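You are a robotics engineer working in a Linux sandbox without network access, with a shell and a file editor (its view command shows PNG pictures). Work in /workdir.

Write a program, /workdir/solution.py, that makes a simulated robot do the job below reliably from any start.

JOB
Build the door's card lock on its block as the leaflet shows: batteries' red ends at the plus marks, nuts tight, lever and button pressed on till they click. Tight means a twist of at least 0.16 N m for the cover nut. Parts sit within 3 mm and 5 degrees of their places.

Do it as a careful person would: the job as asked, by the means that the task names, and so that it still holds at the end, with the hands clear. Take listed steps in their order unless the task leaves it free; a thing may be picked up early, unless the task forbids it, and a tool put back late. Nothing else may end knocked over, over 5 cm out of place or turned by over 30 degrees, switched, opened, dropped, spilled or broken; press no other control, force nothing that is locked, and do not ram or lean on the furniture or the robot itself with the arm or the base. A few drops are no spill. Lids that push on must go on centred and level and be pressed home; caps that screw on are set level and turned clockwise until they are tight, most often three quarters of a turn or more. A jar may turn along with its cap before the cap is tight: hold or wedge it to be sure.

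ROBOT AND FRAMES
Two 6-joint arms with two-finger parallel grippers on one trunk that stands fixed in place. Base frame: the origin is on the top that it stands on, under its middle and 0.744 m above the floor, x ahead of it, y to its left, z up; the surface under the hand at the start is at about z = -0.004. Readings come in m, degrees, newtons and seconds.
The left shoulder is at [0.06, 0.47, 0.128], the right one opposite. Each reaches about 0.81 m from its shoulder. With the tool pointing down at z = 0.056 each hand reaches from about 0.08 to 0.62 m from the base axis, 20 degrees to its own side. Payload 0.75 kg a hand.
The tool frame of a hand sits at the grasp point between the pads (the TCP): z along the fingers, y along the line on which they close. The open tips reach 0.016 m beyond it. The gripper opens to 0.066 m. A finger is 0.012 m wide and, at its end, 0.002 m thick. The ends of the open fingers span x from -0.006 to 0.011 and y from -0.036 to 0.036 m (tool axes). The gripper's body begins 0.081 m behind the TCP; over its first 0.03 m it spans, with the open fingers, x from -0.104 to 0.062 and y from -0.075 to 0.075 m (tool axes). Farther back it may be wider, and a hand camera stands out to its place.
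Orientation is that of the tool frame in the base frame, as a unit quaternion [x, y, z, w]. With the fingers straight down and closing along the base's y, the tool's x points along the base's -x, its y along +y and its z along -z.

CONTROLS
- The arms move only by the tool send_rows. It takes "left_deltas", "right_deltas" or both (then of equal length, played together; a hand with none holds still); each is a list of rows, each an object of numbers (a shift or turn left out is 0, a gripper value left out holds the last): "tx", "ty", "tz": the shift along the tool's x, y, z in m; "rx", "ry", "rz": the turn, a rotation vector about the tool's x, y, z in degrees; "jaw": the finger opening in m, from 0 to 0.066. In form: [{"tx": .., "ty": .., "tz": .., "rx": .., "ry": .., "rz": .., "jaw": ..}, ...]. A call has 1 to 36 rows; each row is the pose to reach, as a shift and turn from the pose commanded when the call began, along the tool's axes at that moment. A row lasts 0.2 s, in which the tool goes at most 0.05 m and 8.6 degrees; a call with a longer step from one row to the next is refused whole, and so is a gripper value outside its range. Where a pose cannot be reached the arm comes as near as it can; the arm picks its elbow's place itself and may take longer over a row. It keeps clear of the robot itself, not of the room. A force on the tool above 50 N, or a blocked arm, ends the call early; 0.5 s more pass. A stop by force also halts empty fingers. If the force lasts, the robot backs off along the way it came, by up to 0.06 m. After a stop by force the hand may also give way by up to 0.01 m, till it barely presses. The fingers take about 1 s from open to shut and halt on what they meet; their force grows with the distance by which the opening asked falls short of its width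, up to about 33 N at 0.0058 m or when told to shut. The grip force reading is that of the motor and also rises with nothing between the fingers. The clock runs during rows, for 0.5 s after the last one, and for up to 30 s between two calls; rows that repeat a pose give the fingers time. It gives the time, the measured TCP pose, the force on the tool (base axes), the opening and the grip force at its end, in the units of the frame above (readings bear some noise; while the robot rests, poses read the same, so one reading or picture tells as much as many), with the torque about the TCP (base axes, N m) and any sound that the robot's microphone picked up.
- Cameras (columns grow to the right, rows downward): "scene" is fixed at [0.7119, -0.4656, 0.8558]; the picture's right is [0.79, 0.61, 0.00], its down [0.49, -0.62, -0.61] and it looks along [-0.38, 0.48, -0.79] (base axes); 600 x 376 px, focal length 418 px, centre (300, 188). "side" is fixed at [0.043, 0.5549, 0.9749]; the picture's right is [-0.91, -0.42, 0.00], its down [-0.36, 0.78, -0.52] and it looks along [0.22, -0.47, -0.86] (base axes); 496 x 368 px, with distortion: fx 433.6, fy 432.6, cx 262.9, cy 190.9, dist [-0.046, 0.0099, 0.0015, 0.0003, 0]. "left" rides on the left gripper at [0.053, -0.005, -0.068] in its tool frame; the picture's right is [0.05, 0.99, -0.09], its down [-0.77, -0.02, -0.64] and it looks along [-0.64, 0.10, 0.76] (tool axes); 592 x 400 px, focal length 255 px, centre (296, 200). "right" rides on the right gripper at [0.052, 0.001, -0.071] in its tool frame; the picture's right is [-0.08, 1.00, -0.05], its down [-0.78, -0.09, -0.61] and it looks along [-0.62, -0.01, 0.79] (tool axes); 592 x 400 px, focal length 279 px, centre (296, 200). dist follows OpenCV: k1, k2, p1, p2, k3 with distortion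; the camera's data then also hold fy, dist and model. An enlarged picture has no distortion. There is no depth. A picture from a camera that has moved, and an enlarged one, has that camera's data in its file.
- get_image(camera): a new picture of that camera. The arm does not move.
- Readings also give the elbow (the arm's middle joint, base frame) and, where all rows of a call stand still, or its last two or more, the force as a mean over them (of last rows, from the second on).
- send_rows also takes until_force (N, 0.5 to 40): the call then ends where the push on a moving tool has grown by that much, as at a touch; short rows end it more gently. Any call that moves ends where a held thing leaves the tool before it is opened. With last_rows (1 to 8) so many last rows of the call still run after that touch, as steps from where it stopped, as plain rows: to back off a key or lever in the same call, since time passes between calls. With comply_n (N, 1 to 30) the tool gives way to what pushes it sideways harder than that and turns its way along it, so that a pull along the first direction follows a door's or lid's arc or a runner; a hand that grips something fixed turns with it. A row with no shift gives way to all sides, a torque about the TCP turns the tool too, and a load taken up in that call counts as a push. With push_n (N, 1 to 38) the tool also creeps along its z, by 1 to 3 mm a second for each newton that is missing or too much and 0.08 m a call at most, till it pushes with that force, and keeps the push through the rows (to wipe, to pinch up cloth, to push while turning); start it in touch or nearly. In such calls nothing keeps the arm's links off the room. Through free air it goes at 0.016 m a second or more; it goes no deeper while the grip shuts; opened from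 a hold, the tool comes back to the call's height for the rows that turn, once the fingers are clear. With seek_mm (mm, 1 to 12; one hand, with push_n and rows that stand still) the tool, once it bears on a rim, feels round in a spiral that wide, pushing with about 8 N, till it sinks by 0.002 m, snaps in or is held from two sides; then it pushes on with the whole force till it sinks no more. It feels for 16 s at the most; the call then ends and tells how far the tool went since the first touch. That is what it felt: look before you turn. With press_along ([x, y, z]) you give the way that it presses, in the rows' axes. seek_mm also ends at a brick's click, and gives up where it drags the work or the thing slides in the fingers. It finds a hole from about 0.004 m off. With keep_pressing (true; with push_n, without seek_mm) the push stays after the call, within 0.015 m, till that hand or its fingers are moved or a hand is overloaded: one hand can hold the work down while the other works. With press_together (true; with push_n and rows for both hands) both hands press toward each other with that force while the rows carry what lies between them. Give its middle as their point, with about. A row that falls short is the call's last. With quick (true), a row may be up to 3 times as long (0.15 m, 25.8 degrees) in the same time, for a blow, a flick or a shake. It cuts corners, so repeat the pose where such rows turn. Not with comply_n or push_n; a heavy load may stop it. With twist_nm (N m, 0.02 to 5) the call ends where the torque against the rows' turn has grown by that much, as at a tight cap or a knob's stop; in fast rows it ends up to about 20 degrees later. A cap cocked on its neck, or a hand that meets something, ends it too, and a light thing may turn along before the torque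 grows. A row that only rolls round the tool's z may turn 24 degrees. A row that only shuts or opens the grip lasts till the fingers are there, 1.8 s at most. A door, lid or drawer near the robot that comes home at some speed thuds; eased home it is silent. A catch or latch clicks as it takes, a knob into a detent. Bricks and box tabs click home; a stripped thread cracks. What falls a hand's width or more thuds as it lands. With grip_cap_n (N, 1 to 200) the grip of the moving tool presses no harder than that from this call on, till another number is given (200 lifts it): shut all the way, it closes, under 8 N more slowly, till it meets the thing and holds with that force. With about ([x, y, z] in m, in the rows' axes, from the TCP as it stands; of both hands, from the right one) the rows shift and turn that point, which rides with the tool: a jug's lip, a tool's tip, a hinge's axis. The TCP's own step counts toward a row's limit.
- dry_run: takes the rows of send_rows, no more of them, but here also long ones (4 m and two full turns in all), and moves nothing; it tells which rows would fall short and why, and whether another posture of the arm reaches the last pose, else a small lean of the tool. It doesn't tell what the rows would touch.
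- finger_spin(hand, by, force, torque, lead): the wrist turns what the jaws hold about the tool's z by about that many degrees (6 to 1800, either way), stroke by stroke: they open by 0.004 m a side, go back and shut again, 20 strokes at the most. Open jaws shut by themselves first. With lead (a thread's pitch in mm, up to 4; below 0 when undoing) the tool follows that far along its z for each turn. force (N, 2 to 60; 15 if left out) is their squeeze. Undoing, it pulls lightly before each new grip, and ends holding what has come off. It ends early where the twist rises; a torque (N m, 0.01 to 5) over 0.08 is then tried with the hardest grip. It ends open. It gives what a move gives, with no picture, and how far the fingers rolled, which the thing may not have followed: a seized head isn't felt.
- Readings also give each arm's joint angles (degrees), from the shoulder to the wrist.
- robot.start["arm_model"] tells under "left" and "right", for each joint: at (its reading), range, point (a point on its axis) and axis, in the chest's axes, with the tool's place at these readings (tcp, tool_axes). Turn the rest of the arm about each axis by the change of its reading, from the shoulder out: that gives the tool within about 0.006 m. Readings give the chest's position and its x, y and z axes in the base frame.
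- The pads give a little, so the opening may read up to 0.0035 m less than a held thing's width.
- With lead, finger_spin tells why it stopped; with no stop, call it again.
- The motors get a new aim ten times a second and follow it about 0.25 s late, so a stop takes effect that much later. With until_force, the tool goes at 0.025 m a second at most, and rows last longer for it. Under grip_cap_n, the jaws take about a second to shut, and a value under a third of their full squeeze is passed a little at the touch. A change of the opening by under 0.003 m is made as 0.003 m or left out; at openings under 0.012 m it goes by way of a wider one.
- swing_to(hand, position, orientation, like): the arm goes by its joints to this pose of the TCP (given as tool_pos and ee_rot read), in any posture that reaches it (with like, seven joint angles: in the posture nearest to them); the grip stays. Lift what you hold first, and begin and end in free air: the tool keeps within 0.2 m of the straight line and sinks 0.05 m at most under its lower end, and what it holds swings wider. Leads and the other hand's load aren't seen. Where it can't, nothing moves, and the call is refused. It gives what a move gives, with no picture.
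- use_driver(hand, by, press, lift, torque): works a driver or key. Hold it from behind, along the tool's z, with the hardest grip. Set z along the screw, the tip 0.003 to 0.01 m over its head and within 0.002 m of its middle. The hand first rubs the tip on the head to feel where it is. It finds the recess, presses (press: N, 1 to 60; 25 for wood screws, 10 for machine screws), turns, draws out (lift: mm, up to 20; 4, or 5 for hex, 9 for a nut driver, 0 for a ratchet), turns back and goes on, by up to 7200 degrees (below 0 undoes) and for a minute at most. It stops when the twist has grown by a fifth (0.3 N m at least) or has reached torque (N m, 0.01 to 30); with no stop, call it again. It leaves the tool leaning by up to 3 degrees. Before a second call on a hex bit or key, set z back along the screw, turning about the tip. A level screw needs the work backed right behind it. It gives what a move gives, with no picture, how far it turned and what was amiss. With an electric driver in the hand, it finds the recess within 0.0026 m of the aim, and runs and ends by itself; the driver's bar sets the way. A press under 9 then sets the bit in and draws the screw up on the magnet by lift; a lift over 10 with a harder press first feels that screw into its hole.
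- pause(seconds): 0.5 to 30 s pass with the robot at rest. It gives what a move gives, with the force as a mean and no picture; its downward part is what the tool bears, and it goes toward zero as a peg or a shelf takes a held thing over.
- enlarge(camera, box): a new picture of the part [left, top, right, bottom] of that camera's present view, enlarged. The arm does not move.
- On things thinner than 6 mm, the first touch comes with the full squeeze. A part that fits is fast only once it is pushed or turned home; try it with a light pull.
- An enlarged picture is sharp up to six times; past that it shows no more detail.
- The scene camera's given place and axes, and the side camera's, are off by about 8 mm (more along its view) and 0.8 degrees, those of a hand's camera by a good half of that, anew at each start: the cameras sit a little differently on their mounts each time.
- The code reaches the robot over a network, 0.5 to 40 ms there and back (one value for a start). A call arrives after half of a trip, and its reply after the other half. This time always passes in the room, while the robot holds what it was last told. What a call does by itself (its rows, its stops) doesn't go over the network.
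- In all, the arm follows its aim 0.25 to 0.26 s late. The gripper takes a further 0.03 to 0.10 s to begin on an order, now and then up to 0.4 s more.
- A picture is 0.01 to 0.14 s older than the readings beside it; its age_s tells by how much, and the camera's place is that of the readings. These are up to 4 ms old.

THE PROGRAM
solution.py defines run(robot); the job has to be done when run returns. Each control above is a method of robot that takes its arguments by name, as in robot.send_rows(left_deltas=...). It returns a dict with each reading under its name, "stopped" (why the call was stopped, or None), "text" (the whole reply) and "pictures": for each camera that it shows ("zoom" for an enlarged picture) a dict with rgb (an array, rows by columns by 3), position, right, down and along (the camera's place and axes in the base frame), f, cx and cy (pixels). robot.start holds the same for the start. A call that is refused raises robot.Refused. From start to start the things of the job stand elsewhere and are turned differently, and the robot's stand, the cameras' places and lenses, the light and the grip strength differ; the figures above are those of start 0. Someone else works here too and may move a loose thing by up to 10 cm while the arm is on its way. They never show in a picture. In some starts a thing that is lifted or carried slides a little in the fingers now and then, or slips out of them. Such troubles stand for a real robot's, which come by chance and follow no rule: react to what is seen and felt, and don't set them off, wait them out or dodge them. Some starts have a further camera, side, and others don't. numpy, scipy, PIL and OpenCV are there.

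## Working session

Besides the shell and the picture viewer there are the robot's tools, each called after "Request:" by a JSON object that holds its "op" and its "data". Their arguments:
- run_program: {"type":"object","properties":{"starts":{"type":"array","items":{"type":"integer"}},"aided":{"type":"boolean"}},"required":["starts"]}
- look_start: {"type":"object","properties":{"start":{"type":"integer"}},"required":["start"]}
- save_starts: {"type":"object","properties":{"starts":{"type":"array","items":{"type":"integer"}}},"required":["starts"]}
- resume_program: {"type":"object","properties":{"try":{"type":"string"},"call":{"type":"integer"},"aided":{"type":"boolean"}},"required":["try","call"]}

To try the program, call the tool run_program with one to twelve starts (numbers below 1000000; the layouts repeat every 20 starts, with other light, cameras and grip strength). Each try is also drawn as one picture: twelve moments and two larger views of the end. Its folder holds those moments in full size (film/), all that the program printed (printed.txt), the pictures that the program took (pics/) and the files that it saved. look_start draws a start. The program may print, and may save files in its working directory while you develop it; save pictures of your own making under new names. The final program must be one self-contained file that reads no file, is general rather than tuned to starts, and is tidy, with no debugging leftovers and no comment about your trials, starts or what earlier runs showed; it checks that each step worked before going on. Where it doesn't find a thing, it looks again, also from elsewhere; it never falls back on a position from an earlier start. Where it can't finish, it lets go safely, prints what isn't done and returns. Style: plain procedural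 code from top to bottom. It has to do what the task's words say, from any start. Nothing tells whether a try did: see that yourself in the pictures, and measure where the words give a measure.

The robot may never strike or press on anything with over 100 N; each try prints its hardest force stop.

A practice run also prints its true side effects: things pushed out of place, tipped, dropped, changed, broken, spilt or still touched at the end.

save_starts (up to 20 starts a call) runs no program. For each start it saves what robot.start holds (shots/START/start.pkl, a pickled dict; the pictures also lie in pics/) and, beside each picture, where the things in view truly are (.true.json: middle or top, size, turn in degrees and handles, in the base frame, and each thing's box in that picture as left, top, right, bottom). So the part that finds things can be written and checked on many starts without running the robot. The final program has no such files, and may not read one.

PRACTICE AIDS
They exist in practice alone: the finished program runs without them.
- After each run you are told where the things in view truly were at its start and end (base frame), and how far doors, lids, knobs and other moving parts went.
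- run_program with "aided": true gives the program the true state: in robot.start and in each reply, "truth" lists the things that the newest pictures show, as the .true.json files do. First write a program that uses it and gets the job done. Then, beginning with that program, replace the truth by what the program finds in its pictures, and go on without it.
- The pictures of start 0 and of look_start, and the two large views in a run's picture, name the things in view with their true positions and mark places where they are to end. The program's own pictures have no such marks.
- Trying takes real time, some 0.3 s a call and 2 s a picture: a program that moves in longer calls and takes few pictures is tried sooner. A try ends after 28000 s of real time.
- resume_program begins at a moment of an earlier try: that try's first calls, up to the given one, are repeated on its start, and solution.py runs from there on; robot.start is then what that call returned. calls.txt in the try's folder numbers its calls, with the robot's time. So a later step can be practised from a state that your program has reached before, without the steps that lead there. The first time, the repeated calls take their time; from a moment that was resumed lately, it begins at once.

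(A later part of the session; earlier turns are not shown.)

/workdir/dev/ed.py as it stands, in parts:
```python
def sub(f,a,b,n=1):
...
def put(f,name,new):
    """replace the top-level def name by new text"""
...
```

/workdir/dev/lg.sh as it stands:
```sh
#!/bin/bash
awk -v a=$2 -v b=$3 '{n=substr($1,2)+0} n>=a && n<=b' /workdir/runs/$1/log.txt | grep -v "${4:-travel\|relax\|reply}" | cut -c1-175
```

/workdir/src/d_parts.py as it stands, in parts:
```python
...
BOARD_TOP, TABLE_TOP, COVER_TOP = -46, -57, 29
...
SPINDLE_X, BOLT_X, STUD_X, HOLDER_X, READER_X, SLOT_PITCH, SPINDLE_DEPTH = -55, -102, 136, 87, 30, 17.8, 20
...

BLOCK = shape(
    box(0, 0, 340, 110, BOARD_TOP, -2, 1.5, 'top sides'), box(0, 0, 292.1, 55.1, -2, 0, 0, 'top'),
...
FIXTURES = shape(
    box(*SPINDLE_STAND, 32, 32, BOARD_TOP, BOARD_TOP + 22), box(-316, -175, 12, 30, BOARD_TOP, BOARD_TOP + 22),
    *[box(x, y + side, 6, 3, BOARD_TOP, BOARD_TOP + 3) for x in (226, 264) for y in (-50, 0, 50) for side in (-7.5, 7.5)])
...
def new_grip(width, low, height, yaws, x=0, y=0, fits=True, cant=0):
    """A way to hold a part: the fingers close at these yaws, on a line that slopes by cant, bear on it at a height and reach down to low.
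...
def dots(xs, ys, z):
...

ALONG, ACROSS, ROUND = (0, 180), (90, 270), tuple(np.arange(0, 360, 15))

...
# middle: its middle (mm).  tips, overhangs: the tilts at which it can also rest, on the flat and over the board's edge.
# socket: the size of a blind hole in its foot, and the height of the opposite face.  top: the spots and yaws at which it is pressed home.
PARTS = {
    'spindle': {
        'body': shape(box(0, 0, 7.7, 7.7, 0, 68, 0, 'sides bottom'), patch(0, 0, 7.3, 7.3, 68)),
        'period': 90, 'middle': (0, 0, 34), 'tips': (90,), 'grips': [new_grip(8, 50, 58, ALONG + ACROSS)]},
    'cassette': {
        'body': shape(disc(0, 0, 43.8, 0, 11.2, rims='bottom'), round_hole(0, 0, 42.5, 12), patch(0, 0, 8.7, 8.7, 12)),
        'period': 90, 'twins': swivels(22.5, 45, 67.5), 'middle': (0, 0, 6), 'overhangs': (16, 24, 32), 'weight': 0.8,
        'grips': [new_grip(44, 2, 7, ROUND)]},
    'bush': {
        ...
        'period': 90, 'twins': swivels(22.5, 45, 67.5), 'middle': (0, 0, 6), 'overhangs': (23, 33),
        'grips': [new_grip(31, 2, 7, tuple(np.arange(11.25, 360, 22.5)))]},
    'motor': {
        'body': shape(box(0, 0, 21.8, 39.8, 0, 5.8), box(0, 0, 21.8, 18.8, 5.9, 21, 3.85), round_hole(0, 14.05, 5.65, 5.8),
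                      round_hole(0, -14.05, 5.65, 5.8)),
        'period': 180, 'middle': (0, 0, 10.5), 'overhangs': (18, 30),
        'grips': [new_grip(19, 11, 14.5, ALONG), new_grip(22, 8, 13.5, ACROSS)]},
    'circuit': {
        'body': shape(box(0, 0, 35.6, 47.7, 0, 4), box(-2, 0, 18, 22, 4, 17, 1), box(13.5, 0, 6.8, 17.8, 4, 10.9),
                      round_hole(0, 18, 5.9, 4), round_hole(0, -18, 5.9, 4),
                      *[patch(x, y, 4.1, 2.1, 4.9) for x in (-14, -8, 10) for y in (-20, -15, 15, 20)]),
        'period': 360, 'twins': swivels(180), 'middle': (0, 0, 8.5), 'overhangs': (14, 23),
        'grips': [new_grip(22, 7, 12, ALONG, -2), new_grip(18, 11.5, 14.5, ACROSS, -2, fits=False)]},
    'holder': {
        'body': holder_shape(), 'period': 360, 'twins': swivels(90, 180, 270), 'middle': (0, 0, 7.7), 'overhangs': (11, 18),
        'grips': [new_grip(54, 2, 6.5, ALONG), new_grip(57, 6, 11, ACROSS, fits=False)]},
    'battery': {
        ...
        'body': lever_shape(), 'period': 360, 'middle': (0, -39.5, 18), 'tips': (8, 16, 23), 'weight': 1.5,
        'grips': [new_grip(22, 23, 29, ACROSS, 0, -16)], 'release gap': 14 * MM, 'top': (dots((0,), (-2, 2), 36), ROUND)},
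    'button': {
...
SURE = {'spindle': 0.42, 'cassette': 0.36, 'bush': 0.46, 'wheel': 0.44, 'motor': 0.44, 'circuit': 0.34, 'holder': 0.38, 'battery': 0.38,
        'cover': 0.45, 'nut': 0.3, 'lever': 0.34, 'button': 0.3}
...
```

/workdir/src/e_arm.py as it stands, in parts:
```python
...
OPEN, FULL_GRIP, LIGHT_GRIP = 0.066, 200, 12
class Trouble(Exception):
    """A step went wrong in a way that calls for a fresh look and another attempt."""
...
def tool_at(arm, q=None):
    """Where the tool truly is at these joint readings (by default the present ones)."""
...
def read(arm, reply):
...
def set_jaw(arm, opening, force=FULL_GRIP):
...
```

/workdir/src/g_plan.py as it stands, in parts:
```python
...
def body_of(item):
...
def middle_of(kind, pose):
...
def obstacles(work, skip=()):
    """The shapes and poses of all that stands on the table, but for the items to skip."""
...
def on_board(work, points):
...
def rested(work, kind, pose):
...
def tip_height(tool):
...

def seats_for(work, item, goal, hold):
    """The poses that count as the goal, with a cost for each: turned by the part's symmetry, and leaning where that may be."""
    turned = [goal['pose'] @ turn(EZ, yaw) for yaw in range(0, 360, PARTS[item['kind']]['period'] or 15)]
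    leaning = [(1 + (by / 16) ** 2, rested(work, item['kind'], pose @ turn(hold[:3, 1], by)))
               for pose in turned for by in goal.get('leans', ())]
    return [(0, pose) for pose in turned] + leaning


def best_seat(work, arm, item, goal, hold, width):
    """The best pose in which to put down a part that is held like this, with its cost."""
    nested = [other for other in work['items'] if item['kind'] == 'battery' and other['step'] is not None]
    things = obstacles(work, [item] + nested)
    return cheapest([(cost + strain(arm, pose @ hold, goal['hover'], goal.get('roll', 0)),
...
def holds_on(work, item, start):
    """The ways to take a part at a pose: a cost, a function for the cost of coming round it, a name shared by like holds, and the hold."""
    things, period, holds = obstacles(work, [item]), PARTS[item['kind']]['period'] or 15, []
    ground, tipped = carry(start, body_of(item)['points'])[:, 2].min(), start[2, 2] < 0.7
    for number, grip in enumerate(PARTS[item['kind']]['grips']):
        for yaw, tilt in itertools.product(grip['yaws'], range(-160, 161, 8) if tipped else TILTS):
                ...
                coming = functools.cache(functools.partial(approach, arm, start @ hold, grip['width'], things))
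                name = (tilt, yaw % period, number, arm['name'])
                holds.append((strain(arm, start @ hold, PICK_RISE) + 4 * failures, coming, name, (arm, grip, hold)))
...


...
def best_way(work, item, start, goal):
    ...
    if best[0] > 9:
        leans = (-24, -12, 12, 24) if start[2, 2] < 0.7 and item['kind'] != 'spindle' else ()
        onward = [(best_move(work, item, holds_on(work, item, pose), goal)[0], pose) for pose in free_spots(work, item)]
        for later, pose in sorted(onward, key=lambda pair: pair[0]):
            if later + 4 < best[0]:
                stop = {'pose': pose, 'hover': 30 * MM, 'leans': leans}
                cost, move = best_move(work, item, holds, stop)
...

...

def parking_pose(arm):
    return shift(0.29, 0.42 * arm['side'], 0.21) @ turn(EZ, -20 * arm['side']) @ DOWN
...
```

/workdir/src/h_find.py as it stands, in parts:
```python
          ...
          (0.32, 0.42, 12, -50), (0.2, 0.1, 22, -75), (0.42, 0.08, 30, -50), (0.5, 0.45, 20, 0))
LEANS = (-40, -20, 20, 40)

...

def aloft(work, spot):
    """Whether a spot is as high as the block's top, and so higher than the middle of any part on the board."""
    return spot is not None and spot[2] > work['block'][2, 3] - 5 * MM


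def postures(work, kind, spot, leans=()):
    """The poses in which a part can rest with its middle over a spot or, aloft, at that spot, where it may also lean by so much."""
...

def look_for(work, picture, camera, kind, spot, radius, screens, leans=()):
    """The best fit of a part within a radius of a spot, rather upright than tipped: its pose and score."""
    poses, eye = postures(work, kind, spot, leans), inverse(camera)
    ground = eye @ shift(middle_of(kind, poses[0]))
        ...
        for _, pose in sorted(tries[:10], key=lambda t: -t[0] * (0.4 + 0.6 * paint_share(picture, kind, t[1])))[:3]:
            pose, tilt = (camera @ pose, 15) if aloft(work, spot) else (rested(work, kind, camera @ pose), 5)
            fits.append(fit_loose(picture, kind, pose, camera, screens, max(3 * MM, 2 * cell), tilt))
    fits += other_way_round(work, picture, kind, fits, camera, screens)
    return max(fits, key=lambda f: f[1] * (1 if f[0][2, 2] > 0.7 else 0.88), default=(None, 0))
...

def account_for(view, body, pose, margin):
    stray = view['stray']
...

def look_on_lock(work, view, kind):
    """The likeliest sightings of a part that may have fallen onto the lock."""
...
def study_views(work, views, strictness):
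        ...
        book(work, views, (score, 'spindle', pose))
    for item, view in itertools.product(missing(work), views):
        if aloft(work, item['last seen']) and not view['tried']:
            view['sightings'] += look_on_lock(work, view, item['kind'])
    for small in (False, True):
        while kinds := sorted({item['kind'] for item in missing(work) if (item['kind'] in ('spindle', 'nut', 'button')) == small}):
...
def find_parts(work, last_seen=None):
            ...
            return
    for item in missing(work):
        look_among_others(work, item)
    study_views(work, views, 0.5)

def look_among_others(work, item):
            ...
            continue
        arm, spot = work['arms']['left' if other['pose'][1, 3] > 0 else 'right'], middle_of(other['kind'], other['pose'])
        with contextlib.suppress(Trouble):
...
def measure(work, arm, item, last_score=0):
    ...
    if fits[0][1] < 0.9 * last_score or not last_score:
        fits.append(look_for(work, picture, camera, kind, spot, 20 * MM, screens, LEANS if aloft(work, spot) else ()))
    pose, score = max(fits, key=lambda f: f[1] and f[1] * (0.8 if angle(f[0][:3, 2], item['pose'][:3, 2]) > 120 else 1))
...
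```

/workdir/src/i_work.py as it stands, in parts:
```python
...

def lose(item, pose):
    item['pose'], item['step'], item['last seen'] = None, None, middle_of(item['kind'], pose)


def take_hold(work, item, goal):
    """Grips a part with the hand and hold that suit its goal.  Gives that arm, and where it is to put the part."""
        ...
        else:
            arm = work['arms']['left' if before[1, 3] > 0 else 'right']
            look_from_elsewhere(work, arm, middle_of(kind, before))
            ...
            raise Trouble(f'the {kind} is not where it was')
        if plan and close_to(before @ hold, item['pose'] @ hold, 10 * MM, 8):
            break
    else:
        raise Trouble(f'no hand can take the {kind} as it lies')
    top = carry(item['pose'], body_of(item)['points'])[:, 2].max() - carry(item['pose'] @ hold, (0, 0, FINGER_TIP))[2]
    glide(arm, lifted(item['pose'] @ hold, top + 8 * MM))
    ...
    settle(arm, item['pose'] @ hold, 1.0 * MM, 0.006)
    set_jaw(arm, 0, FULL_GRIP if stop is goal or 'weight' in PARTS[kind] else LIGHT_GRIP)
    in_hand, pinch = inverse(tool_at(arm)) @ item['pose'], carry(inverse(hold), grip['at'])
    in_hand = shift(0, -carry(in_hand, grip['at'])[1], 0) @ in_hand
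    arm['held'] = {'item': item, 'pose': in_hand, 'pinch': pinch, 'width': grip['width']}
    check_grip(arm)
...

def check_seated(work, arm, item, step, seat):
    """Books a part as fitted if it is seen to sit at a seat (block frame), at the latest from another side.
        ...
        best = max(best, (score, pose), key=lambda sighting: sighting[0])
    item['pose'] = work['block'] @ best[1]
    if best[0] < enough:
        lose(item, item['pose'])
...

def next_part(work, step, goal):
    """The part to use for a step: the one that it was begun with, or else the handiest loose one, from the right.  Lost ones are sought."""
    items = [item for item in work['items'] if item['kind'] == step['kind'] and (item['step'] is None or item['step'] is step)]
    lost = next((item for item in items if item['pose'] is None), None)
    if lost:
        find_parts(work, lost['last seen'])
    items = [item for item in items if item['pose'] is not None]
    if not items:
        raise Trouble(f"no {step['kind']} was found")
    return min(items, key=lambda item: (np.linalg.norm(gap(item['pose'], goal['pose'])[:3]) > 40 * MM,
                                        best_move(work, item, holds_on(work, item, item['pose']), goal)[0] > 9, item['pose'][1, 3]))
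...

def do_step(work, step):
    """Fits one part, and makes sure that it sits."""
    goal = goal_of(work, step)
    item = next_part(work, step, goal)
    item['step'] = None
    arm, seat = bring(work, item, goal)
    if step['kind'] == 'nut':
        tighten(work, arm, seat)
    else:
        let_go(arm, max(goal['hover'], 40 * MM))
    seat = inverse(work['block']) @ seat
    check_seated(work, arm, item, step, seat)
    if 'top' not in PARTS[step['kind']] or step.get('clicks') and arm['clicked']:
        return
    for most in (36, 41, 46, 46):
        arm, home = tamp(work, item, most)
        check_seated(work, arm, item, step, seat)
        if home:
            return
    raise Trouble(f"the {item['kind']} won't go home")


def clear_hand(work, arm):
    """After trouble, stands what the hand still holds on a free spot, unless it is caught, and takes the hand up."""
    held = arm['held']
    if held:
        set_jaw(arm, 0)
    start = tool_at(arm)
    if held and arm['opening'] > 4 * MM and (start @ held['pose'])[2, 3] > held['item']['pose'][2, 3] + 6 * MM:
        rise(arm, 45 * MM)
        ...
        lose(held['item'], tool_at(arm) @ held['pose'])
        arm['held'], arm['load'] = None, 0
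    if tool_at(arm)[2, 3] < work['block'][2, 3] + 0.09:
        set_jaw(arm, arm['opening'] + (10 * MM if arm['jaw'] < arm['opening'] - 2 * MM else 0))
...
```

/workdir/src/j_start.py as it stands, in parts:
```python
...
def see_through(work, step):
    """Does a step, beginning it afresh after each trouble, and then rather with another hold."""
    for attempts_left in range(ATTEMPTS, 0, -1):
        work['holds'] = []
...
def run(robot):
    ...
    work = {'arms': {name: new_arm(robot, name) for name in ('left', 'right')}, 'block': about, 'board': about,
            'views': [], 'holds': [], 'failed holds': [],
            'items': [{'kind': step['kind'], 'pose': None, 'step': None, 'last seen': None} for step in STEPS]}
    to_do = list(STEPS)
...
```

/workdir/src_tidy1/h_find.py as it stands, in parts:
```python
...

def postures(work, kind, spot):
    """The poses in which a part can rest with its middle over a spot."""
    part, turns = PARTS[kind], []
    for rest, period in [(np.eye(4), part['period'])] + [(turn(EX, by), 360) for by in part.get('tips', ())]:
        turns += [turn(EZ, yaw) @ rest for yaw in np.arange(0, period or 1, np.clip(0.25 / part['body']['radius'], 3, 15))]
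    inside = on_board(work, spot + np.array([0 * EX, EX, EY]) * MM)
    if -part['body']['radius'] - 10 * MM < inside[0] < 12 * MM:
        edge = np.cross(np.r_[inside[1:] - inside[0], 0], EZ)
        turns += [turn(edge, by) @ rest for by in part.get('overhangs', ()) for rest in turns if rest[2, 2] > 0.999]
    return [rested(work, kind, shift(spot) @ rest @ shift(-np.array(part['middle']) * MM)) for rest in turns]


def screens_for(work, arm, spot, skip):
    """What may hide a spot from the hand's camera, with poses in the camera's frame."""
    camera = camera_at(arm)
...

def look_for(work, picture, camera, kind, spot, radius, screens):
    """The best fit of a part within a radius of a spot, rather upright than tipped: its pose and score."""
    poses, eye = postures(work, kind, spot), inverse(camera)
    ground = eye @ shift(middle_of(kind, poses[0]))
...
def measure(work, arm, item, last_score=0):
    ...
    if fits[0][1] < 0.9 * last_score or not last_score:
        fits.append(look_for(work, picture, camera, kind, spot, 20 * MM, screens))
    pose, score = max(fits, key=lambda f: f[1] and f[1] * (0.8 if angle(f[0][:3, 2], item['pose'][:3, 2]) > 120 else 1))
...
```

```bash
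cd /workdir && cat dev/base.py dev/ed.py; cat src/f_look.py | head -84
```

```text
import sys, pickle, json, glob, time
sys.path.insert(0,'/workdir/dev')
for _f in sorted(glob.glob('/workdir/src/[a-y]_*.py')): exec(compile(open(_f).read(),_f,'exec'))
from mont import mont
np.set_printoptions(precision=2,suppress=True,linewidth=200)
def campose(p): 
    R=np.stack([p['right'],p['down'],p['along']],1); u,_,v=np.linalg.svd(R); return frame(u@v,p['position'])
def overlay(pic, items, screens=(), scale=1.0, rot=True):
    im=cv2.cvtColor(pic['rgb'],cv2.COLOR_RGB2BGR); im=cv2.resize(im,None,fx=scale,fy=scale,interpolation=cv2.INTER_CUBIC)
    cols=[(255,0,255),(0,255,255),(255,255,0),(0,128,255),(0,255,0)]
    for k,(body,pose) in enumerate(items):
        P,A,_=seen_edges(body,pose,screens); P=carry(pose,P); at=(project(pic,P)+0.5)*scale-0.5
        for u,z in zip(at,P[:,2]):
            if z>0 and np.abs(u).max()<5000: cv2.circle(im,(int(round(u[0]*16)),int(round(u[1]*16))),12,cols[k%5],-1,cv2.LINE_AA,4)
    return np.ascontiguousarray(im[::-1,::-1]) if rot else im
def rectify(pic,pose,x0,x1,y0,y1,z,res):
    xs=np.arange(x0,x1,res); ys=np.arange(y1,y0,-res); X,Y=np.meshgrid(xs,ys)
    P=carry(pose,np.stack([X,Y,0*X+z],-1)*MM); 
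    u=project(pic,P).astype(np.float32)
    return cv2.remap(cv2.cvtColor(pic['rgb'],cv2.COLOR_RGB2BGR),u[...,0],u[...,1],cv2.INTER_CUBIC)
def grid(im,x0,x1,y0,y1,res,step):
    im=im.copy()
    for x in np.arange(np.ceil(x0/step)*step,x1,step):
        u=int(round((x-x0)/res)); im[:,u:u+1]=(im[:,u:u+1]*0.6+np.array([255,0,0])*0.4).astype(np.uint8); cv2.putText(im,f'{x:g}',(u+1,10),0,0.33,(0,0,255),1)
    for y in np.arange(np.ceil(y0/step)*step,y1,step):
        v=int(round((y1-y)/res)); im[v:v+1]=(im[v:v+1]*0.6+np.array([255,0,0])*0.4).astype(np.uint8); cv2.putText(im,f'{y:g}',(0,v-1),0,0.33,(0,0,255),1)
    return im
def calibrate(make, P, free, views, rounds=(1.0,0.6,0.35,0.25,0.2), verbose=True):
    """views: list of [pictures, pose, screens]"""
    P=dict(P)
    for width in rounds:
        width*=MM
        body=make(P); H=np.eye(len(free))/2.0**2; g=np.zeros(len(free)); sc=[]
        alts=[]
        for k in free:
            Q=dict(P); Q[k]+=0.01; b=make(Q)
            if len(b['edges'])!=len(body['edges']): Q[k]-=0.02; alts.append((make(Q),-0.01))
            else: alts.append((b,0.01))
        for v in views:
            pr,ex=(v[3]['prior'],v[3]['expected']) if isinstance(v[3],dict) and 'prior' in v[3] else (stiffness(20,20,20,20),v[1])
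            v[1],s,_=fit(v[0],body,v[1],v[2],reach=3*width,prior=pr,expected=ex); sc.append(s)
            m=match_edges(v[0],body,v[1],v[2],2.5*width)
            if m is None or s<0.2: continue
            d,w,J=misfit(m,v[1],width); eye=inverse(v[1])[:3,3]; p0=outline(body,eye)[0][m[5]]
            A=np.stack([(((outline(b,eye)[0][m[5]]-p0)@v[1][:3,:3].T)*J[:,:3]).sum(1)/e for b,e in alts],1)
            W=w/(2*m[4])**2
            JJ=(J.T*W)@J+pr; JA=(J.T*W)@A
            H+=(A.T*W)@A-JA.T@np.linalg.solve(JJ,JA); g+=(A.T*W)@d-JA.T@np.linalg.solve(JJ,(J.T*W)@d-pr@gap(v[1],ex))
        st=-np.linalg.solve(H,g)
        for k,x in zip(free,st): P[k]+=float(x)
    if verbose:
        sd=np.sqrt(np.diag(np.linalg.inv(H)))
        print('share',np.round(np.percentile(sc,[0,25,50,100]),2),len(sc),' '.join(f'{k}={P[k]:.2f}({s:.2f})' for k,s in zip(free,sd)))
    return P
def old_finger_screen(cam_in_tool, opening=0.066):
    pcs=[]
    for s in (1,-1):
        o=opening/2
        N=np.array([[0,-s,0,-o+0.006],[0,0,1,0.021],[0,0,-1,0.09],[1,0,0.17,0.014],[-1,0,0.17,0.014],[0,s,0.75,o+0.022]])
        pcs.append({'edges':np.zeros((0,13)),'planes':N,'slack':0})
    return [(shape(*pcs),inverse(cam_in_tool),0)]
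def toolpose(r,h): return frame(Rotation.from_quat(r[h+'_ee_rot']).as_matrix(),r[h+'_tool_pos'])
from PIL import Image
def load_pic(path):
    j=json.load(open(path.replace('.png','.json'))); j['rgb']=np.array(Image.open(path).convert('RGB')); return prepare(j)
def mmdeg(g): return np.r_[g[:3]*1000,np.degrees(g[3:])]
def load_state(path): return pickle.load(open(path,'rb'))
def sub(f,a,b,n=1):
    f='/workdir/src/'+f.replace('.py','')+'.py' if '/' not in f else f
    s=open(f).read(); assert s.count(a)>=1,(f,a); open(f,'w').write(s.replace(a,b) if n==0 else s.replace(a,b,n))
def put(f,name,new):
    """replace the top-level def name by new text"""
    import re
    f='/workdir/src/'+f.replace('.py','')+'.py'; s=open(f).read(); a=s.index('\ndef '+name+'(')+1
    m=re.search(r'\n\n\n(?=\S)',s[a:]); b=a+m.start() if m else len(s.rstrip('\n'))
    new=new.strip('\n')
    open(f,'w').write(s[:a]+new+s[b:] if new else s[:a-3]+s[b:])

# ---------------------------------------------------------------- looking through the hand cameras

def camera_at(arm):
    return tool_at(arm) @ arm['mount']


def view_pose(arm, spot, yaw, tilt, bank, far):
    """The tool's pose that has a spot at a distance in the part of the camera's view that the fingers leave free."""
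    facing = turn(EZ, yaw) @ turn(EX, bank) @ turn(EY, tilt) @ DOWN
    return shift(spot - carry(facing @ arm['mount'], unit(np.array([0, -0.38, 1])) * far)) @ facing


def snap(arm, points=None, most=6.0):
    """A picture from the hand's camera; given points (base frame), enlarged to the part of the view that holds them."""
    robot, name, size = arm['robot'], arm['name'], arm['size']
    if points is None:
        return prepare(robot.get_image(camera=name)['pictures'][name])
    lens = {'f': arm['lens']['f'], 'centre': np.array([arm['lens']['cx'], arm['lens']['cy']])}
    at = np.clip(project(lens, carry(inverse(camera_at(arm)), points)), 0, size)
    half = size / 2 * np.clip((np.ptp(at, axis=0) / size).max(), 1 / most, 0.95)
    middle = np.clip((at.min(0) + at.max(0)) / 2, half, size - half)
    return prepare(robot.enlarge(camera=name, box=[float(v) for v in (*(middle - half), *(middle + half))])['pictures']['zoom'])


def side_by_side(left, right):
    """Two adjoining pictures as one, with the brighter one dimmed to match the other."""
    a, b = left[:, -2:].astype(float), right[:, :2].astype(float)
    usable = (np.maximum(a, b) < 245) & (np.minimum(a, b) > 20)
    gain = np.median(a[usable] / b[usable]) if usable.any() else 1
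    return np.hstack([left * min(1 / gain, 1), right * min(gain, 1)]).astype(np.uint8)


def panorama(arm):
    """The half of the camera's view that the fingers leave free, at twice the size."""
    width, height = (int(v) // 2 for v in arm['size'])
    left, right = (arm['robot'].enlarge(camera=arm['name'], box=[x, 0, x + width, height])['pictures']['zoom'] for x in (0, width))
    return prepare(dict(left, rgb=side_by_side(left['rgb'], right['rgb'])))


def around(points, margin):
    """The points, each pushed out by a margin along all three axes."""
    return (np.reshape(points, (-1, 1, 3)) + np.vstack([np.eye(3), -np.eye(3)]) * margin).reshape(-1, 3)


def finger_screen(arm):
    return shape(*finger_pieces(arm['opening'], FINGER)), inverse(arm['mount']), 1.0 * MM


def find_mount(arm):
    """Corrects the camera's given place on the gripper from the look of the fingers."""
    fingers, given = shape(*finger_pieces(arm['opening'], FINGER[:2], (0, 1, 3, 4, 7))), inverse(arm['mount'])
    pictures = [snap(arm, around(carry(tool_at(arm), fingers['points']), 6 * MM), 2.0)]
    facing = frame(np.diag([1, -1, -1]), carry(given, (0, 0, 0.012)))
    tries = search(pictures[0], fingers, [shift(0, 0, d * MM) @ given for d in range(-20, 21, 2)], facing, 0.016, 0.5 * MM, keep=8)
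    fits = [fit(pictures, fingers, pose, reach=2 * MM, prior=stiffness(10, 10, 0.4, 0.4), expected=given) for _, pose in tries]
    pose, share = max(fits, key=lambda f: f[1], default=(given, 0))
    if share > 0.45:
        arm['mount'] = inverse(pose)


def find_block(arm, picture, guess, radius, yaws):
    """The block's pose in the camera's frame, sought round a guess (base frame), with the share of its edges that were found."""
    seen, screens = inverse(camera_at(arm)) @ guess, [finger_screen(arm)]
    tries = search(picture, BLOCK, [seen @ turn(EZ, yaw) for yaw in yaws], seen, radius, max(radius / 45, 1.5 * MM), screens, 6)
    fits = [fit([picture], BLOCK, pose, screens, min(12 * MM, radius / 2)) for _, pose in tries]
    return max(fits, key=lambda f: f[1], default=(seen, 0))


def calibrate_arms(work):
    """Finds the joints' offsets, the shoulders' shifts and the block's pose that best explain all views of the block."""
    arms, first = list(work['arms'].values()), work['block']

    def misses(x):
        for arm, y in zip(arms, x[:18].reshape(2, 9)):
            arm['offsets'], arm['base'] = y[:6], y[6:] * MM
        work['block'] = nudge(first, np.r_[x[18:21] * MM, 0, 0, np.radians(x[21])])
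        steps = np.array([gap(work['block'], tool_at(arm, q) @ arm['mount'] @ seen) for arm, q, seen in work['views']])
        steps = steps / np.r_[[0.7 * MM] * 3, np.radians([0.3, 0.3, 0.15])]
        return np.r_[steps.ravel(), x[:18] / np.tile([0.7, 0.7, 0.7, 2.5, 2.5, 3, 2, 2, 1.5], 2)]

    start = np.r_[np.concatenate([np.r_[arm['offsets'], arm['base'] / MM] for arm in arms]), np.zeros(4)]
    misses(least_squares(misses, start, loss='soft_l1', f_scale=2).x)
```

```bash
cd /workdir && rm -f v/a.png; f() { ls runs/056_start$1/o*_m_$3.jpg | awk -F/o -v c=$2 '{n=$2+0} n>c {print; exit}'; }; python3 dev/mont.py v/a.png $(f 1002 223 circuit) $(f 1009 501 circuit) $(f 1000 217 motor) $(f 1003 256 motor) $(f 1005 483 motor) $(f 1001 1333 lever) $(f 1006 830 lever) $(f 1005 859 circuit) $(f 1009 205 wheel) $(f 1008 93 spindle) $(f 1003 79 spindle) $(f 1003 162 bush) -c 4 -s 0.6
```

```text
(no output)
```

View /workdir/v/a.png

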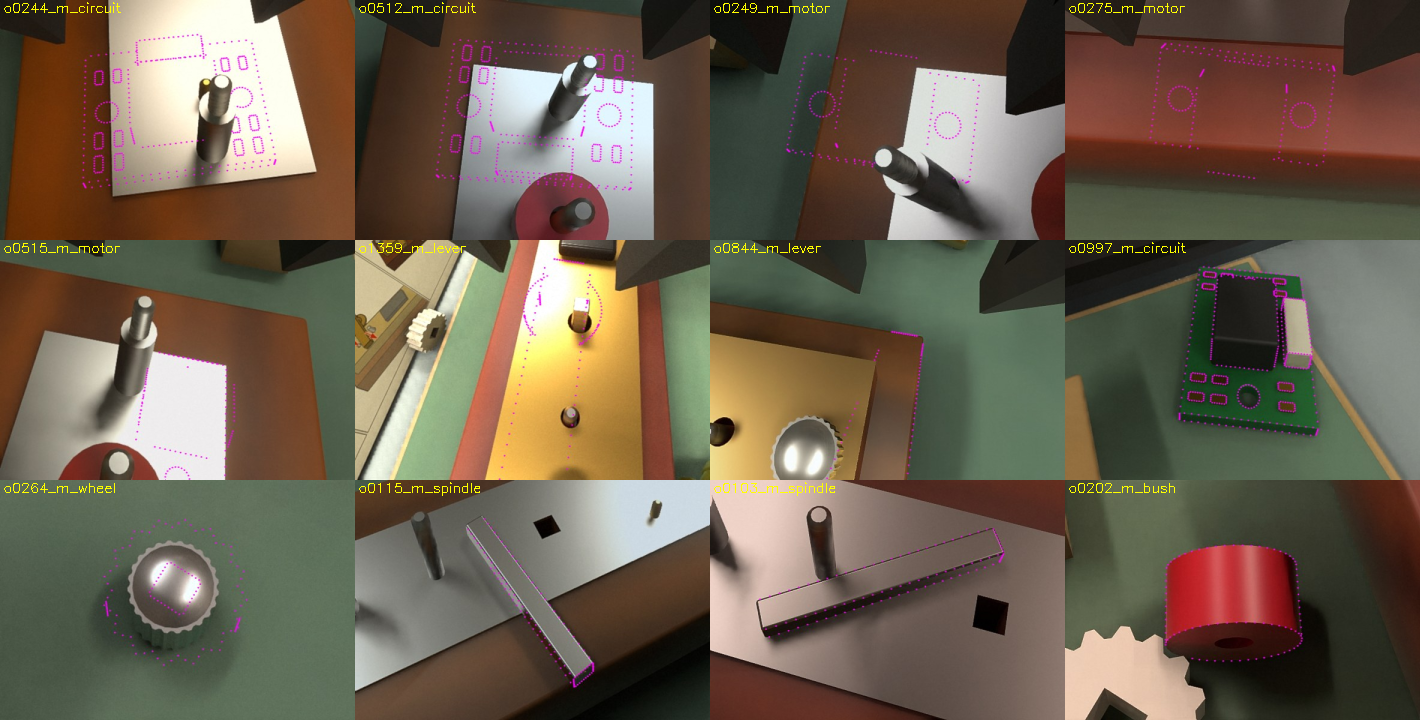

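```bash
cd /workdir && dev/lg.sh 056_start1005 835 1160 "relax" | head -50
```

```text
[849 1128s] plan circuit left w 18.000000000000004 tilt -24 ('via', array([ 0.13,  0.  , -0.01])) q [ 12.  -8. 145. -14.  65. -16.] cpu 8.0
[850 1136s]   travel left err [ 0.73 -0.74  0.28  0.11 -0.5  -0.46] q [ 13. -16. 141. -13.  77. -18.] took 8
[851 1136s]  measure circuit True share 0.71 moved [ 0.14  0.74  0.37 -0.01  0.01 -0.04] tilt 0.0 rest 1.3
[852 1138s]   glide err [-0.17  0.82 -1.15  0.17 -0.21  0.08] F [0.1 0.4 2.7] z 42.3
[853 1138s]  measure circuit True share 0.70 moved [ 0.04  0.39 -0.03  0.01  0.02  0.1 ] tilt 0.0 rest 1.2
[854 1140s]   glide err [ 0.53  0.55  0.92  0.11 -0.14  0.11] F [ 0.7 -0.3  4.4] z 30.2
[855 1146s]   jaw 0.0 -> 20.1 tips -35.2 F [-0.9 -1.5  8.7]
[856 1148s]   feel  err [-2.4   0.57 -0.63 -0.17  0.23 -0.07] F [ 0.5  1.4 -4.8] z 40.9
[857 1150s]   glide err [ 0.28  0.17 -0.07 -0.31  0.1  -0.41] F [-1.6  0.9 -4.6] z 77.5
[858 1150s]  held share 0.82/0.82 open 17.5 moved [ 0.02 -0.18  0.21  0.37  0.35  0.06]
[859 1152s] DROP circuit row 3 of 36 at [-366. -201.   62.]
[859 1152s] TROUBLE the circuit was dropped ['do_step', 'bring', 'put_down', 'travel', 'follow']
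[860 1153s]   jaw 0.0 -> 0.0 tips 72.2 F [ 0.2  0.4 -4.6]
[861 1154s]   jaw 0.0 -> 0.0 tips 72.2 F [ 0.6  0.  -5. ]
[862 1157s]   feel  err [-0.29  0.65  3.6  -0.4  -0.81  0.27] F [ 0.5  0.6 -5.1] z 185.4
[862 1157s] STEP 5 circuit cpu 318
[864 1160s]   travel left err [-0.15  0.26 -0.47 -0.05  0.41 -0.43] q [  1. -33. 117.  -3. 107.  -6.] took 3
[867 1166s]   travel left err [-1.36 -1.74 -0.3  -0.33  0.09  0.84] q [ 12. -21. 108.  -6.  97. -44.] took 6
[870 1169s]   travel left err [ 2.59 -0.12 -1.12  0.09 -0.05 -0.2 ] q [ 44.  -4.  93.   5. 101.  38.] took 4
[873 1176s]   travel left err [-0.12 -0.46  2.37 -0.17 -0.46 -0.04] q [ 46.  -7.  99.  15. 105.  41.] took 6
[876 1179s]   travel left err [-0.67  0.73 -0.42  0.02  0.29 -0.22] q [39.  3. 84. -1. 97. 32.] took 4
[879 1188s]   travel left err [-0.87  0.38  1.32 -0.07 -0.23 -0.14] q [ 6.  1. 87. -3. 88. -2.] took 8
[881 1188s] FOUND 6 views cpu 19 motor 0.36 [410 245  64] t37; circuit 0.42 [207 477  12] t1
[882 1194s]   jaw 30.0 -> 30.0 tips 174.4 F [ 7.9 -0.9  4.7]
[995 1194s] plan circuit left w 18.000000000000004 tilt 24 ('via', array([ 0.13,  0.  , -0.01])) q [ 12.  -9. 146. -14.  66. 165.] cpu 8.4
[996 1210s]   travel left err [ 2.16  0.15  0.36  0.16 -0.15 -0.01] q [ 12. -16. 141. -13.  78. 163.] took 16
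[997 1210s]  measure circuit True share 0.66 moved [ 1.53 -0.43  0.18 -0.75  0.4   0.31] tilt 0.1 rest 0.5
[998 1212s]   glide err [-0.22 -0.44  0.17  0.02 -0.18  0.41] F [ 1.1 -0.3  2.8] z 42.9
[999 1212s]  measure circuit True share 0.67 moved [ 0.08  1.06  0.1  -0.01 -0.01  0.03] tilt 0.1 rest 0.6
[1000 1214s]   glide err [-0.92  0.39  0.81  0.14 -0.18  0.19] F [ 0.4 -1.2 13.5] z 31.9
[1001 1215s]   glide err [-0.73  0.47  0.8   0.2   0.11  0.21] F [-7.7  0.  13.9] z 31.9
[1002 1217s]   glide err [-0.63  0.48  0.8   0.2   0.11  0.21] F [-8.4  1.1 12.9] z 31.9
[1003 1222s]   jaw 0.0 -> 23.2 tips -35.1 F [-2.3  1.2 10.6]
[1003 1222s] TROUBLE the circuit is not in the fingers as it should be ['do_step', 'bring', 'take_hold', 'check_grip']
[1004 1223s]   jaw 0.0 -> 16.7 tips -34.7 F [-4.5  0.2 12.5]
[1005 1224s]   jaw 26.7 -> 27.0 tips -36.8 F [-3.3  1.   1.7]
[1006 1227s]   feel  err [-0.31 -0.68 -1.52 -0.46 -0.   -0.52] F [-1.3  0.3 -5. ] z 73.8
[1006 1227s] STEP 5 circuit cpu 346
[1007 1233s]   travel left err [ 0.46  0.06 -1.5   0.11 -0.09 -0.21] q [  1. -32. 117.  -3. 106.  -6.] took 6
[1009 1233s] FOUND 1 views cpu 1 circuit 0.43 [209 479  12] t1
[1010 1236s]   jaw 30.0 -> 30.0 tips 179.5 F [ 1.4  0.8 -3. ]
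[1066 1236s] plan circuit left w 18.000000000000004 tilt -16 ('via', array([ 0.13,  0.  , -0.01])) q [  8. -14. 149. -12.  60. -18.] cpu 8.3
[1067 1247s]   travel left err [ 1.15 -0.29 -1.37 -0.19  0.06 -0.02] q [  8. -21. 144. -11.  72. -20.] took 12
[1068 1247s]  measure circuit True share 0.70 moved [ 0.53  1.04  0.71 -0.75  0.55  0.43] tilt 0.0 rest 1.1
[1069 1250s]   glide err [-0.49  0.44  0.48  0.1  -0.36 -0.16] F [ 0.9 -2.1  3.3] z 44.5
[1070 1250s]  measure circuit True share 0.69 moved [-0.03  0.3  -0.05  0.    0.02  0.19] tilt 0.0 rest 1.1
[1071 1252s]   glide err [ 0.59 -0.13 -0.09  0.12  0.06  0.2 ] F [-0.5 -1.4  9.6] z 30.0
[1072 1257s]   jaw 0.0 -> 22.8 tips -35.4 F [ 0.8  0.2 11.2]
[1072 1257s] TROUBLE the circuit is not in the fingers as it should be ['do_step', 'bring', 'take_hold', 'check_grip']
[1073 1258s]   jaw 0.0 -> 17.1 tips -34.8 F [-0.9 -0.6 10.5]
```

```bash
cd /workdir && cp -r src src_ctx14a && python3 - <<'EOF'
exec(open('/workdir/dev/ed.py').read())
# ---- parts
sub('d_parts',"new_grip(18, 11.5, 14.5, ACROSS, -2, fits=False)]}","new_grip(18, 12, 16.5, ACROSS, -2, fits=False)]}")
sub('d_parts','''ALONG, ACROSS, ROUND =''','''def rolls(about_x=(), about_y=()):
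    return [turn(EX, by) for by in about_x] + [turn(EY, by) for by in about_y]


ALONG, ACROSS, ROUND =''')
sub('d_parts',"# socket: the size","# tumbles: the further ways in which it can lie after a fall.  rescues: the further grips by which it is turned back from them.\n# socket: the size")
sub('d_parts',"'grips': [new_grip(8, 50, 58, ALONG + ACROSS)]},","'grips': [new_grip(8, 50, 58, ALONG + ACROSS)],\n        'rescues': [new_grip(8, height - 8, height, ALONG + ACROSS, fits=False) for height in (44, 30, 16)]},")
sub('d_parts',"'grips': [new_grip(44, 2, 7, ROUND)]},","'grips': [new_grip(44, 2, 7, ROUND)], 'tumbles': rolls([90])},")
sub('d_parts',"tuple(np.arange(11.25, 360, 22.5)))]},","tuple(np.arange(11.25, 360, 22.5)))], 'tumbles': rolls([90])},")
sub('d_parts',"""box(0, 0, 21.8, 18.8, 5.9, 21, 3.85), round_hole(0, 14.05, 5.65, 5.8),
                      round_hole(0, -14.05, 5.65, 5.8)),""","""box(0, 0, 21.8, 18.8, 5.9, 21, 3.85), *bores((14.05, -14.05), 5.65, 5.8)),""")
sub('d_parts',"new_grip(22, 8, 13.5, ACROSS)]},","new_grip(22, 8, 13.5, ACROSS)],\n        'tumbles': rolls([125, 180], [90]), 'rescues': [new_grip(40, 0.5, 3.5, ALONG, fits=False)]},")
sub('d_parts',"""box(13.5, 0, 6.8, 17.8, 4, 10.9),
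                      round_hole(0, 18, 5.9, 4), round_hole(0, -18, 5.9, 4),
""","""box(13.5, 0, 6.8, 17.8, 4, 10.9), *bores((18, -18), 5.9, 4),
""")
sub('d_parts',"ACROSS, -2, fits=False)]},","ACROSS, -2, fits=False)],\n        'tumbles': rolls([135, 180, -135], [125, -120]), 'rescues': [new_grip(48, 0, 3, ALONG, fits=False), new_grip(36, 0, 3, ACROSS, fits=False)]},")
sub('d_parts',"new_grip(57, 6, 11, ACROSS, fits=False)]},","new_grip(57, 6, 11, ACROSS, fits=False)], 'tumbles': rolls([90, 180, -90])},")
sub('d_parts',"'top': (dots((0,), (-2, 2), 36), ROUND)},","'top': (dots((0,), (-2, 2), 36), ROUND),\n        'tumbles': rolls([180], [108, -108]), 'rescues': [new_grip(42, 0, 3, ALONG, fits=False)]},")
sub('d_parts','''BLOCK = shape(''','''def bores(ys, size, height):
    return [round_hole(0, y, size, z, face) for y in ys for z, face in ((height, EZ), (0, -EZ))]


BLOCK = shape(''')
# ---- finding
sub('h_find',"LEANS = (-40, -20, 20, 40)","LEANS = rolls((-36, -18, 18, 36), (-36, -18, 18, 36))")
put('h_find','aloft','''
def aloft(work, spot):
    """Whether a spot is as high as the block's top, and so higher than the middle of any part that lies on the board."""
    return spot[2] > work['block'][2, 3] - 5 * MM
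''')
put('h_find','postures','''
def postures(work, kind, spot):
    """The poses in which a part can rest with its middle over a spot or, aloft, at that spot.  One that fell may also lean on something."""
    part, turns = PARTS[kind], []
    tilted = rolls(part.get('tips', ())) + (part.get('tumbles', []) + LEANS if kind == work['fallen'] else [])
    for rest, period in [(np.eye(4), part['period'])] + [(rest, 360) for rest in tilted]:
        turns += [turn(EZ, yaw) @ rest for yaw in np.arange(0, period or 1, np.clip(0.25 / part['body']['radius'], 3, 15))]
    inside = on_board(work, spot + np.array([0 * EX, EX, EY]) * MM)
    if -part['body']['radius'] - 10 * MM < inside[0] < 12 * MM:
        edge = np.cross(np.r_[inside[1:] - inside[0], 0], EZ)
        turns += [turn(edge, by) @ rest for by in part.get('overhangs', ()) for rest in turns if rest[2, 2] > 0.999]
    poses = [shift(spot) @ rest @ shift(-np.array(part['middle']) * MM) for rest in turns]
    return poses if aloft(work, spot) else [rested(work, kind, pose) for pose in poses]
''')
sub('h_find',"radius, screens, leans=()):","radius, screens):")
sub('h_find',"postures(work, kind, spot, leans), inverse(camera)","postures(work, kind, spot), inverse(camera)")
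sub('h_find',"""            pose, tilt = (camera @ pose, 15) if aloft(work, spot) else (rested(work, kind, camera @ pose), 5)
            fits.append(fit_loose(picture, kind, pose, camera, screens, max(3 * MM, 2 * cell), tilt))
""","""            pose = camera @ pose if aloft(work, spot) else rested(work, kind, camera @ pose)
            fits.append(fit_loose(picture, kind, pose, camera, screens, max(3 * MM, 2 * cell), 15 if kind == work['fallen'] else 5))
""")
sub('h_find',"screens, LEANS if aloft(work, spot) else ()))","screens))")
put('h_find','book','''
def vacant(work, kind, pose):
    """Whether a part can be at a pose, as nothing else is.  It may have gone onto a pin or into a hole."""
    spot = middle_of(kind, pose)
    pins = (BLOCK, PARTS['spindle']['body']) if aloft(work, spot) else (FIXTURES,) if kind == 'spindle' else ()
    solid = [(body, place) for body, place in obstacles(work)[2:] if not any(body is other for other in pins)]
    twins = [item['pose'] for item in work['items'] if item['kind'] == kind and item['pose'] is not None]
    apart = min((np.linalg.norm(middle_of(kind, twin) - spot) for twin in twins), default=1)
    return apart > 8 * MM and clearance(PARTS[kind]['body'], pose, solid, 0) > -4 * MM


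def book(work, views, sighting, strictness=1.0):
    """Takes a sighting for a missing part, if it is good enough; it counts for less where that part was sought in vain before."""
    score, kind, pose = sighting
    item = next((item for item in missing(work) if item['kind'] == kind), None)
    if item is None:
        return
    letdowns = sum(close_to(pose, other, 15 * MM, 180) for other in item['not at'])
    if score * 0.8 ** letdowns >= strictness * SURE[kind] and vacant(work, kind, pose):
        item['pose'] = pose
        for view in views:
            account_for(view, body_of(item), pose, 7 * MM)
''')
put('h_find','look_on_lock','''
def look_on_lock(work, views, kind):
    """The sightings of a part that may have fallen onto the lock.  Each is scored by a second view, since the lock has many edges."""
    def best_views(spot):
        clear = [view for view in views if in_sight(view, spot)]
        return [(view['picture'], camera_at(view['arm']), screens_for(work, view['arm'], spot, ()))
                for view in sorted(clear, key=lambda view: np.linalg.norm(view['eye'] - spot))[:3]]

    covered = any(item['step'] and item['kind'] == 'cover' for item in work['items'])
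    along, height, sightings = np.linspace(-140, 140, 6), PARTS[kind]['middle'][2] if kind != 'spindle' else 4, []
    spots = np.vstack([dots(along, (0,), height + (COVER_TOP if covered else 6)), dots(along, (-40, 40), height),
                       dots((SPINDLE_X - 15,), (0,), height + 42)])
    for spot in carry(work['block'], spots):
        looks = best_views(spot)
        for picture, camera, screens in looks[:2]:
            pose, score = look_for(work, picture, camera, kind, spot, 32 * MM, screens)
            if score:
                others = [fit_loose(other, kind, pose, *rest, 4 * MM, 8)[1] for other, *rest in looks if other is not picture]
                sightings.append((min(score, max(others, default=0.7 * score)), kind, pose))
    return sorted(sightings, key=lambda sighting: -sighting[0])
''')
sub('h_find','''def account_for(''','''def in_sight(view, spot):
    """Whether a spot is in a view's picture and clear of the fingers."""
    shows = in_picture(view['picture'], carry(inverse(camera_at(view['arm'])), spot[None]), EX[None], 30)[2][0]
    return shows and not behind(view['eye'], spot[None], finger_screen(view['arm'])[0], tool_at(view['arm']), 3 * MM)[0]


def account_for(''')
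sub('h_find',"""    for item, view in itertools.product(missing(work), views):
        if aloft(work, item['last seen']) and not view['tried']:
            view['sightings'] += look_on_lock(work, view, item['kind'])
""","")
sub('h_find',"""    for item in missing(work):
        look_among_others(work, item)
""","""    for sighting in look_on_lock(work, views, work['fallen']) if work['fallen'] else ():
        book(work, views, sighting, 0.7)
    for item in missing(work):
        look_among_others(work, item)
""")
sub('j_start',"'views': [], 'holds': [], 'failed holds': [],","'views': [], 'holds': [], 'failed holds': [], 'fallen': None,")
sub('j_start',"'last seen': None}","'last seen': None, 'not at': []}")
sub('j_start','''    for attempts_left in range(ATTEMPTS, 0, -1):''','''    work['fallen'] = None
    for attempts_left in range(ATTEMPTS, 0, -1):''')
sub('i_work',"""        arm['held'], arm['load'] = None, 0
    if tool_at""","""        arm['held'], arm['load'], work['fallen'] = None, 0, held['item']['kind']
    if tool_at""")
sub('i_work',"""    item['pose'] = work['block'] @ best[1]
""","""    item['pose'], work['fallen'] = work['block'] @ best[1], kind
""")
sub('i_work',"""    set_jaw(arm, 0, FULL_GRIP if stop is goal or 'weight' in PARTS[kind] else LIGHT_GRIP)
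""","""    set_jaw(arm, 0, FULL_GRIP if stop is goal or 'weight' in PARTS[kind] else LIGHT_GRIP)
    if arm['opening'] > grip['width'] + 1.5 * MM:
        set_jaw(arm, 0)
""")
EOF
grep -n "def close_to" -A6 src/a_geom.py; python3 dev/build.py
```

```text
60:def close_to(A, B, distance, degrees):
61-    return np.linalg.norm(B[:3, 3] - A[:3, 3]) < distance and np.linalg.norm(gap(A, B)[3:]) < np.radians(degrees)
62-
63-
64-def angle(a, b):
65-    return np.degrees(np.arccos(np.clip(unit(a) @ unit(b), -1, 1)))
66-
2276 lines
```

```bash
cd /workdir && python3 - <<'EOF'
exec(open('/workdir/dev/ed.py').read())
sub('j_start',"'last seen': None, 'not at': []}","'lost at': []}")
put('i_work','lose','''
def lose(item, pose):
    item['pose'], item['step'] = None, None
    item['lost at'].append(middle_of(item['kind'], pose))
''')
sub('h_find',"""    item = next((item for item in missing(work) if item['kind'] == kind), None)
    if item is None:
        return
    letdowns = sum(close_to(pose, other, 15 * MM, 180) for other in item['not at'])
    if score * 0.8 ** letdowns""","""    item = next((item for item in missing(work) if item['kind'] == kind), None)
    if item is None or not score:
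        return
    letdowns = sum(np.linalg.norm(middle_of(kind, pose) - spot) < 15 * MM for spot in item['lost at'])
    if score * 0.8 ** min(letdowns, 3)""")
sub('h_find',"where that part was sought in vain before","where that part was lost before")
sub('i_work',"""        if plan and close_to(before @ hold, item['pose'] @ hold, 10 * MM, 8):
            break
    else:
        raise""","""        if plan and close_to(before @ hold, item['pose'] @ hold, 10 * MM, 8):
            break
    else:
        lose(item, before)
        raise""")
put('i_work','check_seated','''
def sits(step, seat, pose):
    """Whether a step's part is at its seat.  One that is pressed home afterwards may stand proud: that it is down is felt or heard then."""
    aside, proud, askew = (4 * MM, max(step['entry'], 10 * MM), 11) if 'top' in PARTS[step['kind']] else (2.5 * MM, 2.5 * MM, 4.5)
    off = gap(seat, nearest_turn(step['kind'], pose, seat))
    return np.linalg.norm(off[:2]) < aside and abs(off[2]) < proud and np.linalg.norm(off[3:]) < np.radians(askew)


def check_seated(work, arm, item, step, seat):
    """Books a part as fitted if it is seen to sit at a seat (block frame), at the latest from another side."""
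    kind, item['step'], best = item['kind'], None, (0, seat)
    enough = SURE[kind] * (0.3 if step.get('faint') else 0.5)
    for again in (False, True):
        if again:
            look_from_elsewhere(work, arm, middle_of(kind, work['block'] @ seat))
        score, pose = measure_seated(work, arm, item, seat, step.get('droops', ()))
        if sits(step, seat, pose) and score > max(enough, 0.6 * best[0]):
            item['pose'], item['step'] = work['block'] @ shift(0, 0, seat[2, 3] - pose[2, 3]) @ pose, step
            return
        best = max(best, (score, pose), key=lambda sighting: sighting[0])
    item['pose'], work['fallen'] = work['block'] @ best[1], kind
    if best[0] < enough:
        lose(item, item['pose'])
    raise Trouble(f'the {kind} does not sit as it should')
''')
put('i_work','next_part','''
def next_part(work, step, goal):
    """The part to use for a step: the one that it was begun with, or else the handiest loose one, from the right."""
    items = [item for item in work['items'] if item['kind'] == step['kind'] and (item['step'] is None or item['step'] is step)]
    items = [item for item in items if item['pose'] is not None]
    if not items:
        raise Trouble(f"no {step['kind']} was found")
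    return min(items, key=lambda item: (not aloft(work, middle_of(item['kind'], item['pose'])),
                                        best_move(work, item, holds_on(work, item, item['pose']), goal)[0] > 9, item['pose'][1, 3]))
''')
put('i_work','do_step','''
def do_step(work, step):
    """Fits one part, and makes sure that it sits.  One that was lost is sought first, and left where it is if it fell into its place."""
    goal, lost = goal_of(work, step), [item for item in missing(work) if item['kind'] == step['kind']]
    if lost:
        find_parts(work, *lost[0]['lost at'][-1:])
    item = next_part(work, step, goal)
    item['step'] = None
    if step['kind'] == 'nut':
        arm, seat = bring(work, item, goal)
        tighten(work, arm, seat)
    elif lost and sits(step, goal['pose'], item['pose']):
        arm, seat = nearer_arm(work, item), nearest_turn(item['kind'], goal['pose'], item['pose'])
        look_from_elsewhere(work, arm, middle_of(item['kind'], seat))
        arm['clicked'] = False
    else:
        arm, seat = bring(work, item, goal)
        let_go(arm, max(goal['hover'], 40 * MM))
    seat = inverse(work['block']) @ seat
    check_seated(work, arm, item, step, seat)
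    if 'top' not in PARTS[step['kind']] or step.get('clicks') and arm['clicked']:
        return
    for most in (36, 41, 46, 46):
        arm, home = tamp(work, item, most)
        check_seated(work, arm, item, step, seat)
        if home:
            return
    raise Trouble(f"the {item['kind']} won't go home")
''')
sub('i_work',"arm = work['arms']['left' if before[1, 3] > 0 else 'right']","arm = nearer_arm(work, item)")
sub('h_find',"arm, spot = work['arms']['left' if other['pose'][1, 3] > 0 else 'right'], middle_of","arm, spot = nearer_arm(work, other), middle_of")
sub('g_plan','''def parking_pose(''','''def nearer_arm(work, item):
    return work['arms']['left' if item['pose'][1, 3] > 0 else 'right']


def parking_pose(''')
sub('g_plan',"""    things, period, holds = obstacles(work, [item]), PARTS[item['kind']]['period'] or 15, []""","""    things, part, holds = obstacles(work, [item]), PARTS[item['kind']], []""")
sub('g_plan',"enumerate(PARTS[item['kind']]['grips']):","enumerate(part['grips'] + (part.get('rescues', []) if tipped else [])):")
sub('g_plan',"yaw % period, number","yaw % (part['period'] or 15), number")
put('g_plan','seats_for','''
def seats_for(work, item, goal, hold):
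    """The poses that count as the goal, with a cost for each: turned by the part's symmetry, and leaning where that may be.

    A leaning one is as high as the fingertips need."""
    turned, leaning = [goal['pose'] @ turn(EZ, yaw) for yaw in range(0, 360, PARTS[item['kind']]['period'] or 15)], []
    for pose, by in itertools.product(turned, goal.get('leans', ())):
        pose = rested(work, item['kind'], pose @ turn(hold[:3, 1], by))
        drop = max(goal['pose'][2, 3] + 1.5 * MM - tip_height(pose @ hold), 0)
        leaning.append((1 + (by / 16) ** 2 + drop / MM, shift(0, 0, drop) @ pose))
    return [(0, pose) for pose in turned] + leaning
''')
sub('g_plan',"""        leans = (-24, -12, 12, 24) if start[2, 2] < 0.7 and item['kind'] != 'spindle' else ()
""","""        most = PARTS[item['kind']].get('rights from', 0) if start[2, 2] < 0.7 else 0
""")
sub('g_plan',"stop = {'pose': pose, 'hover': 30 * MM, 'leans': leans}","stop = {'pose': pose, 'hover': 30 * MM, 'leans': [by for by in range(-most, most + 1, 12) if by], 'tilts': range(-56 - most, 57 + most)}")
EOF
grep -n "tilts" src/*.py | cut -c1-170
```

```text
src/d_parts.py:98:# middle: its middle (mm).  tips, overhangs: the tilts at which it can also rest, on the flat and over the board's edge.
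src/d_parts.py:214:           tilts=range(-32, 33, 8), forces=(2,)) for side in (1, 0, -1)],
src/d_parts.py:216:    *[new_step('nut', side * STUD_X, 0, COVER_TOP, 10, tilts=(0,), bite=2.5 * MM, roll=140, forces=()) for side in (1, -1)],
src/g_plan.py:169:                     if name[0] in goal.get('tilts', TILTS) and (move[1]['fits'] or 'seat' not in goal)])
src/g_plan.py:202:                stop = {'pose': pose, 'hover': 30 * MM, 'leans': [by for by in range(-most, most + 1, 12) if by], 'tilts': range(-56 - most, 57 + most)}
src/g_plan.py:216:            stop = {'pose': pose, 'hover': 30 * MM, 'tilts': range(-160, 161, 8)}
```

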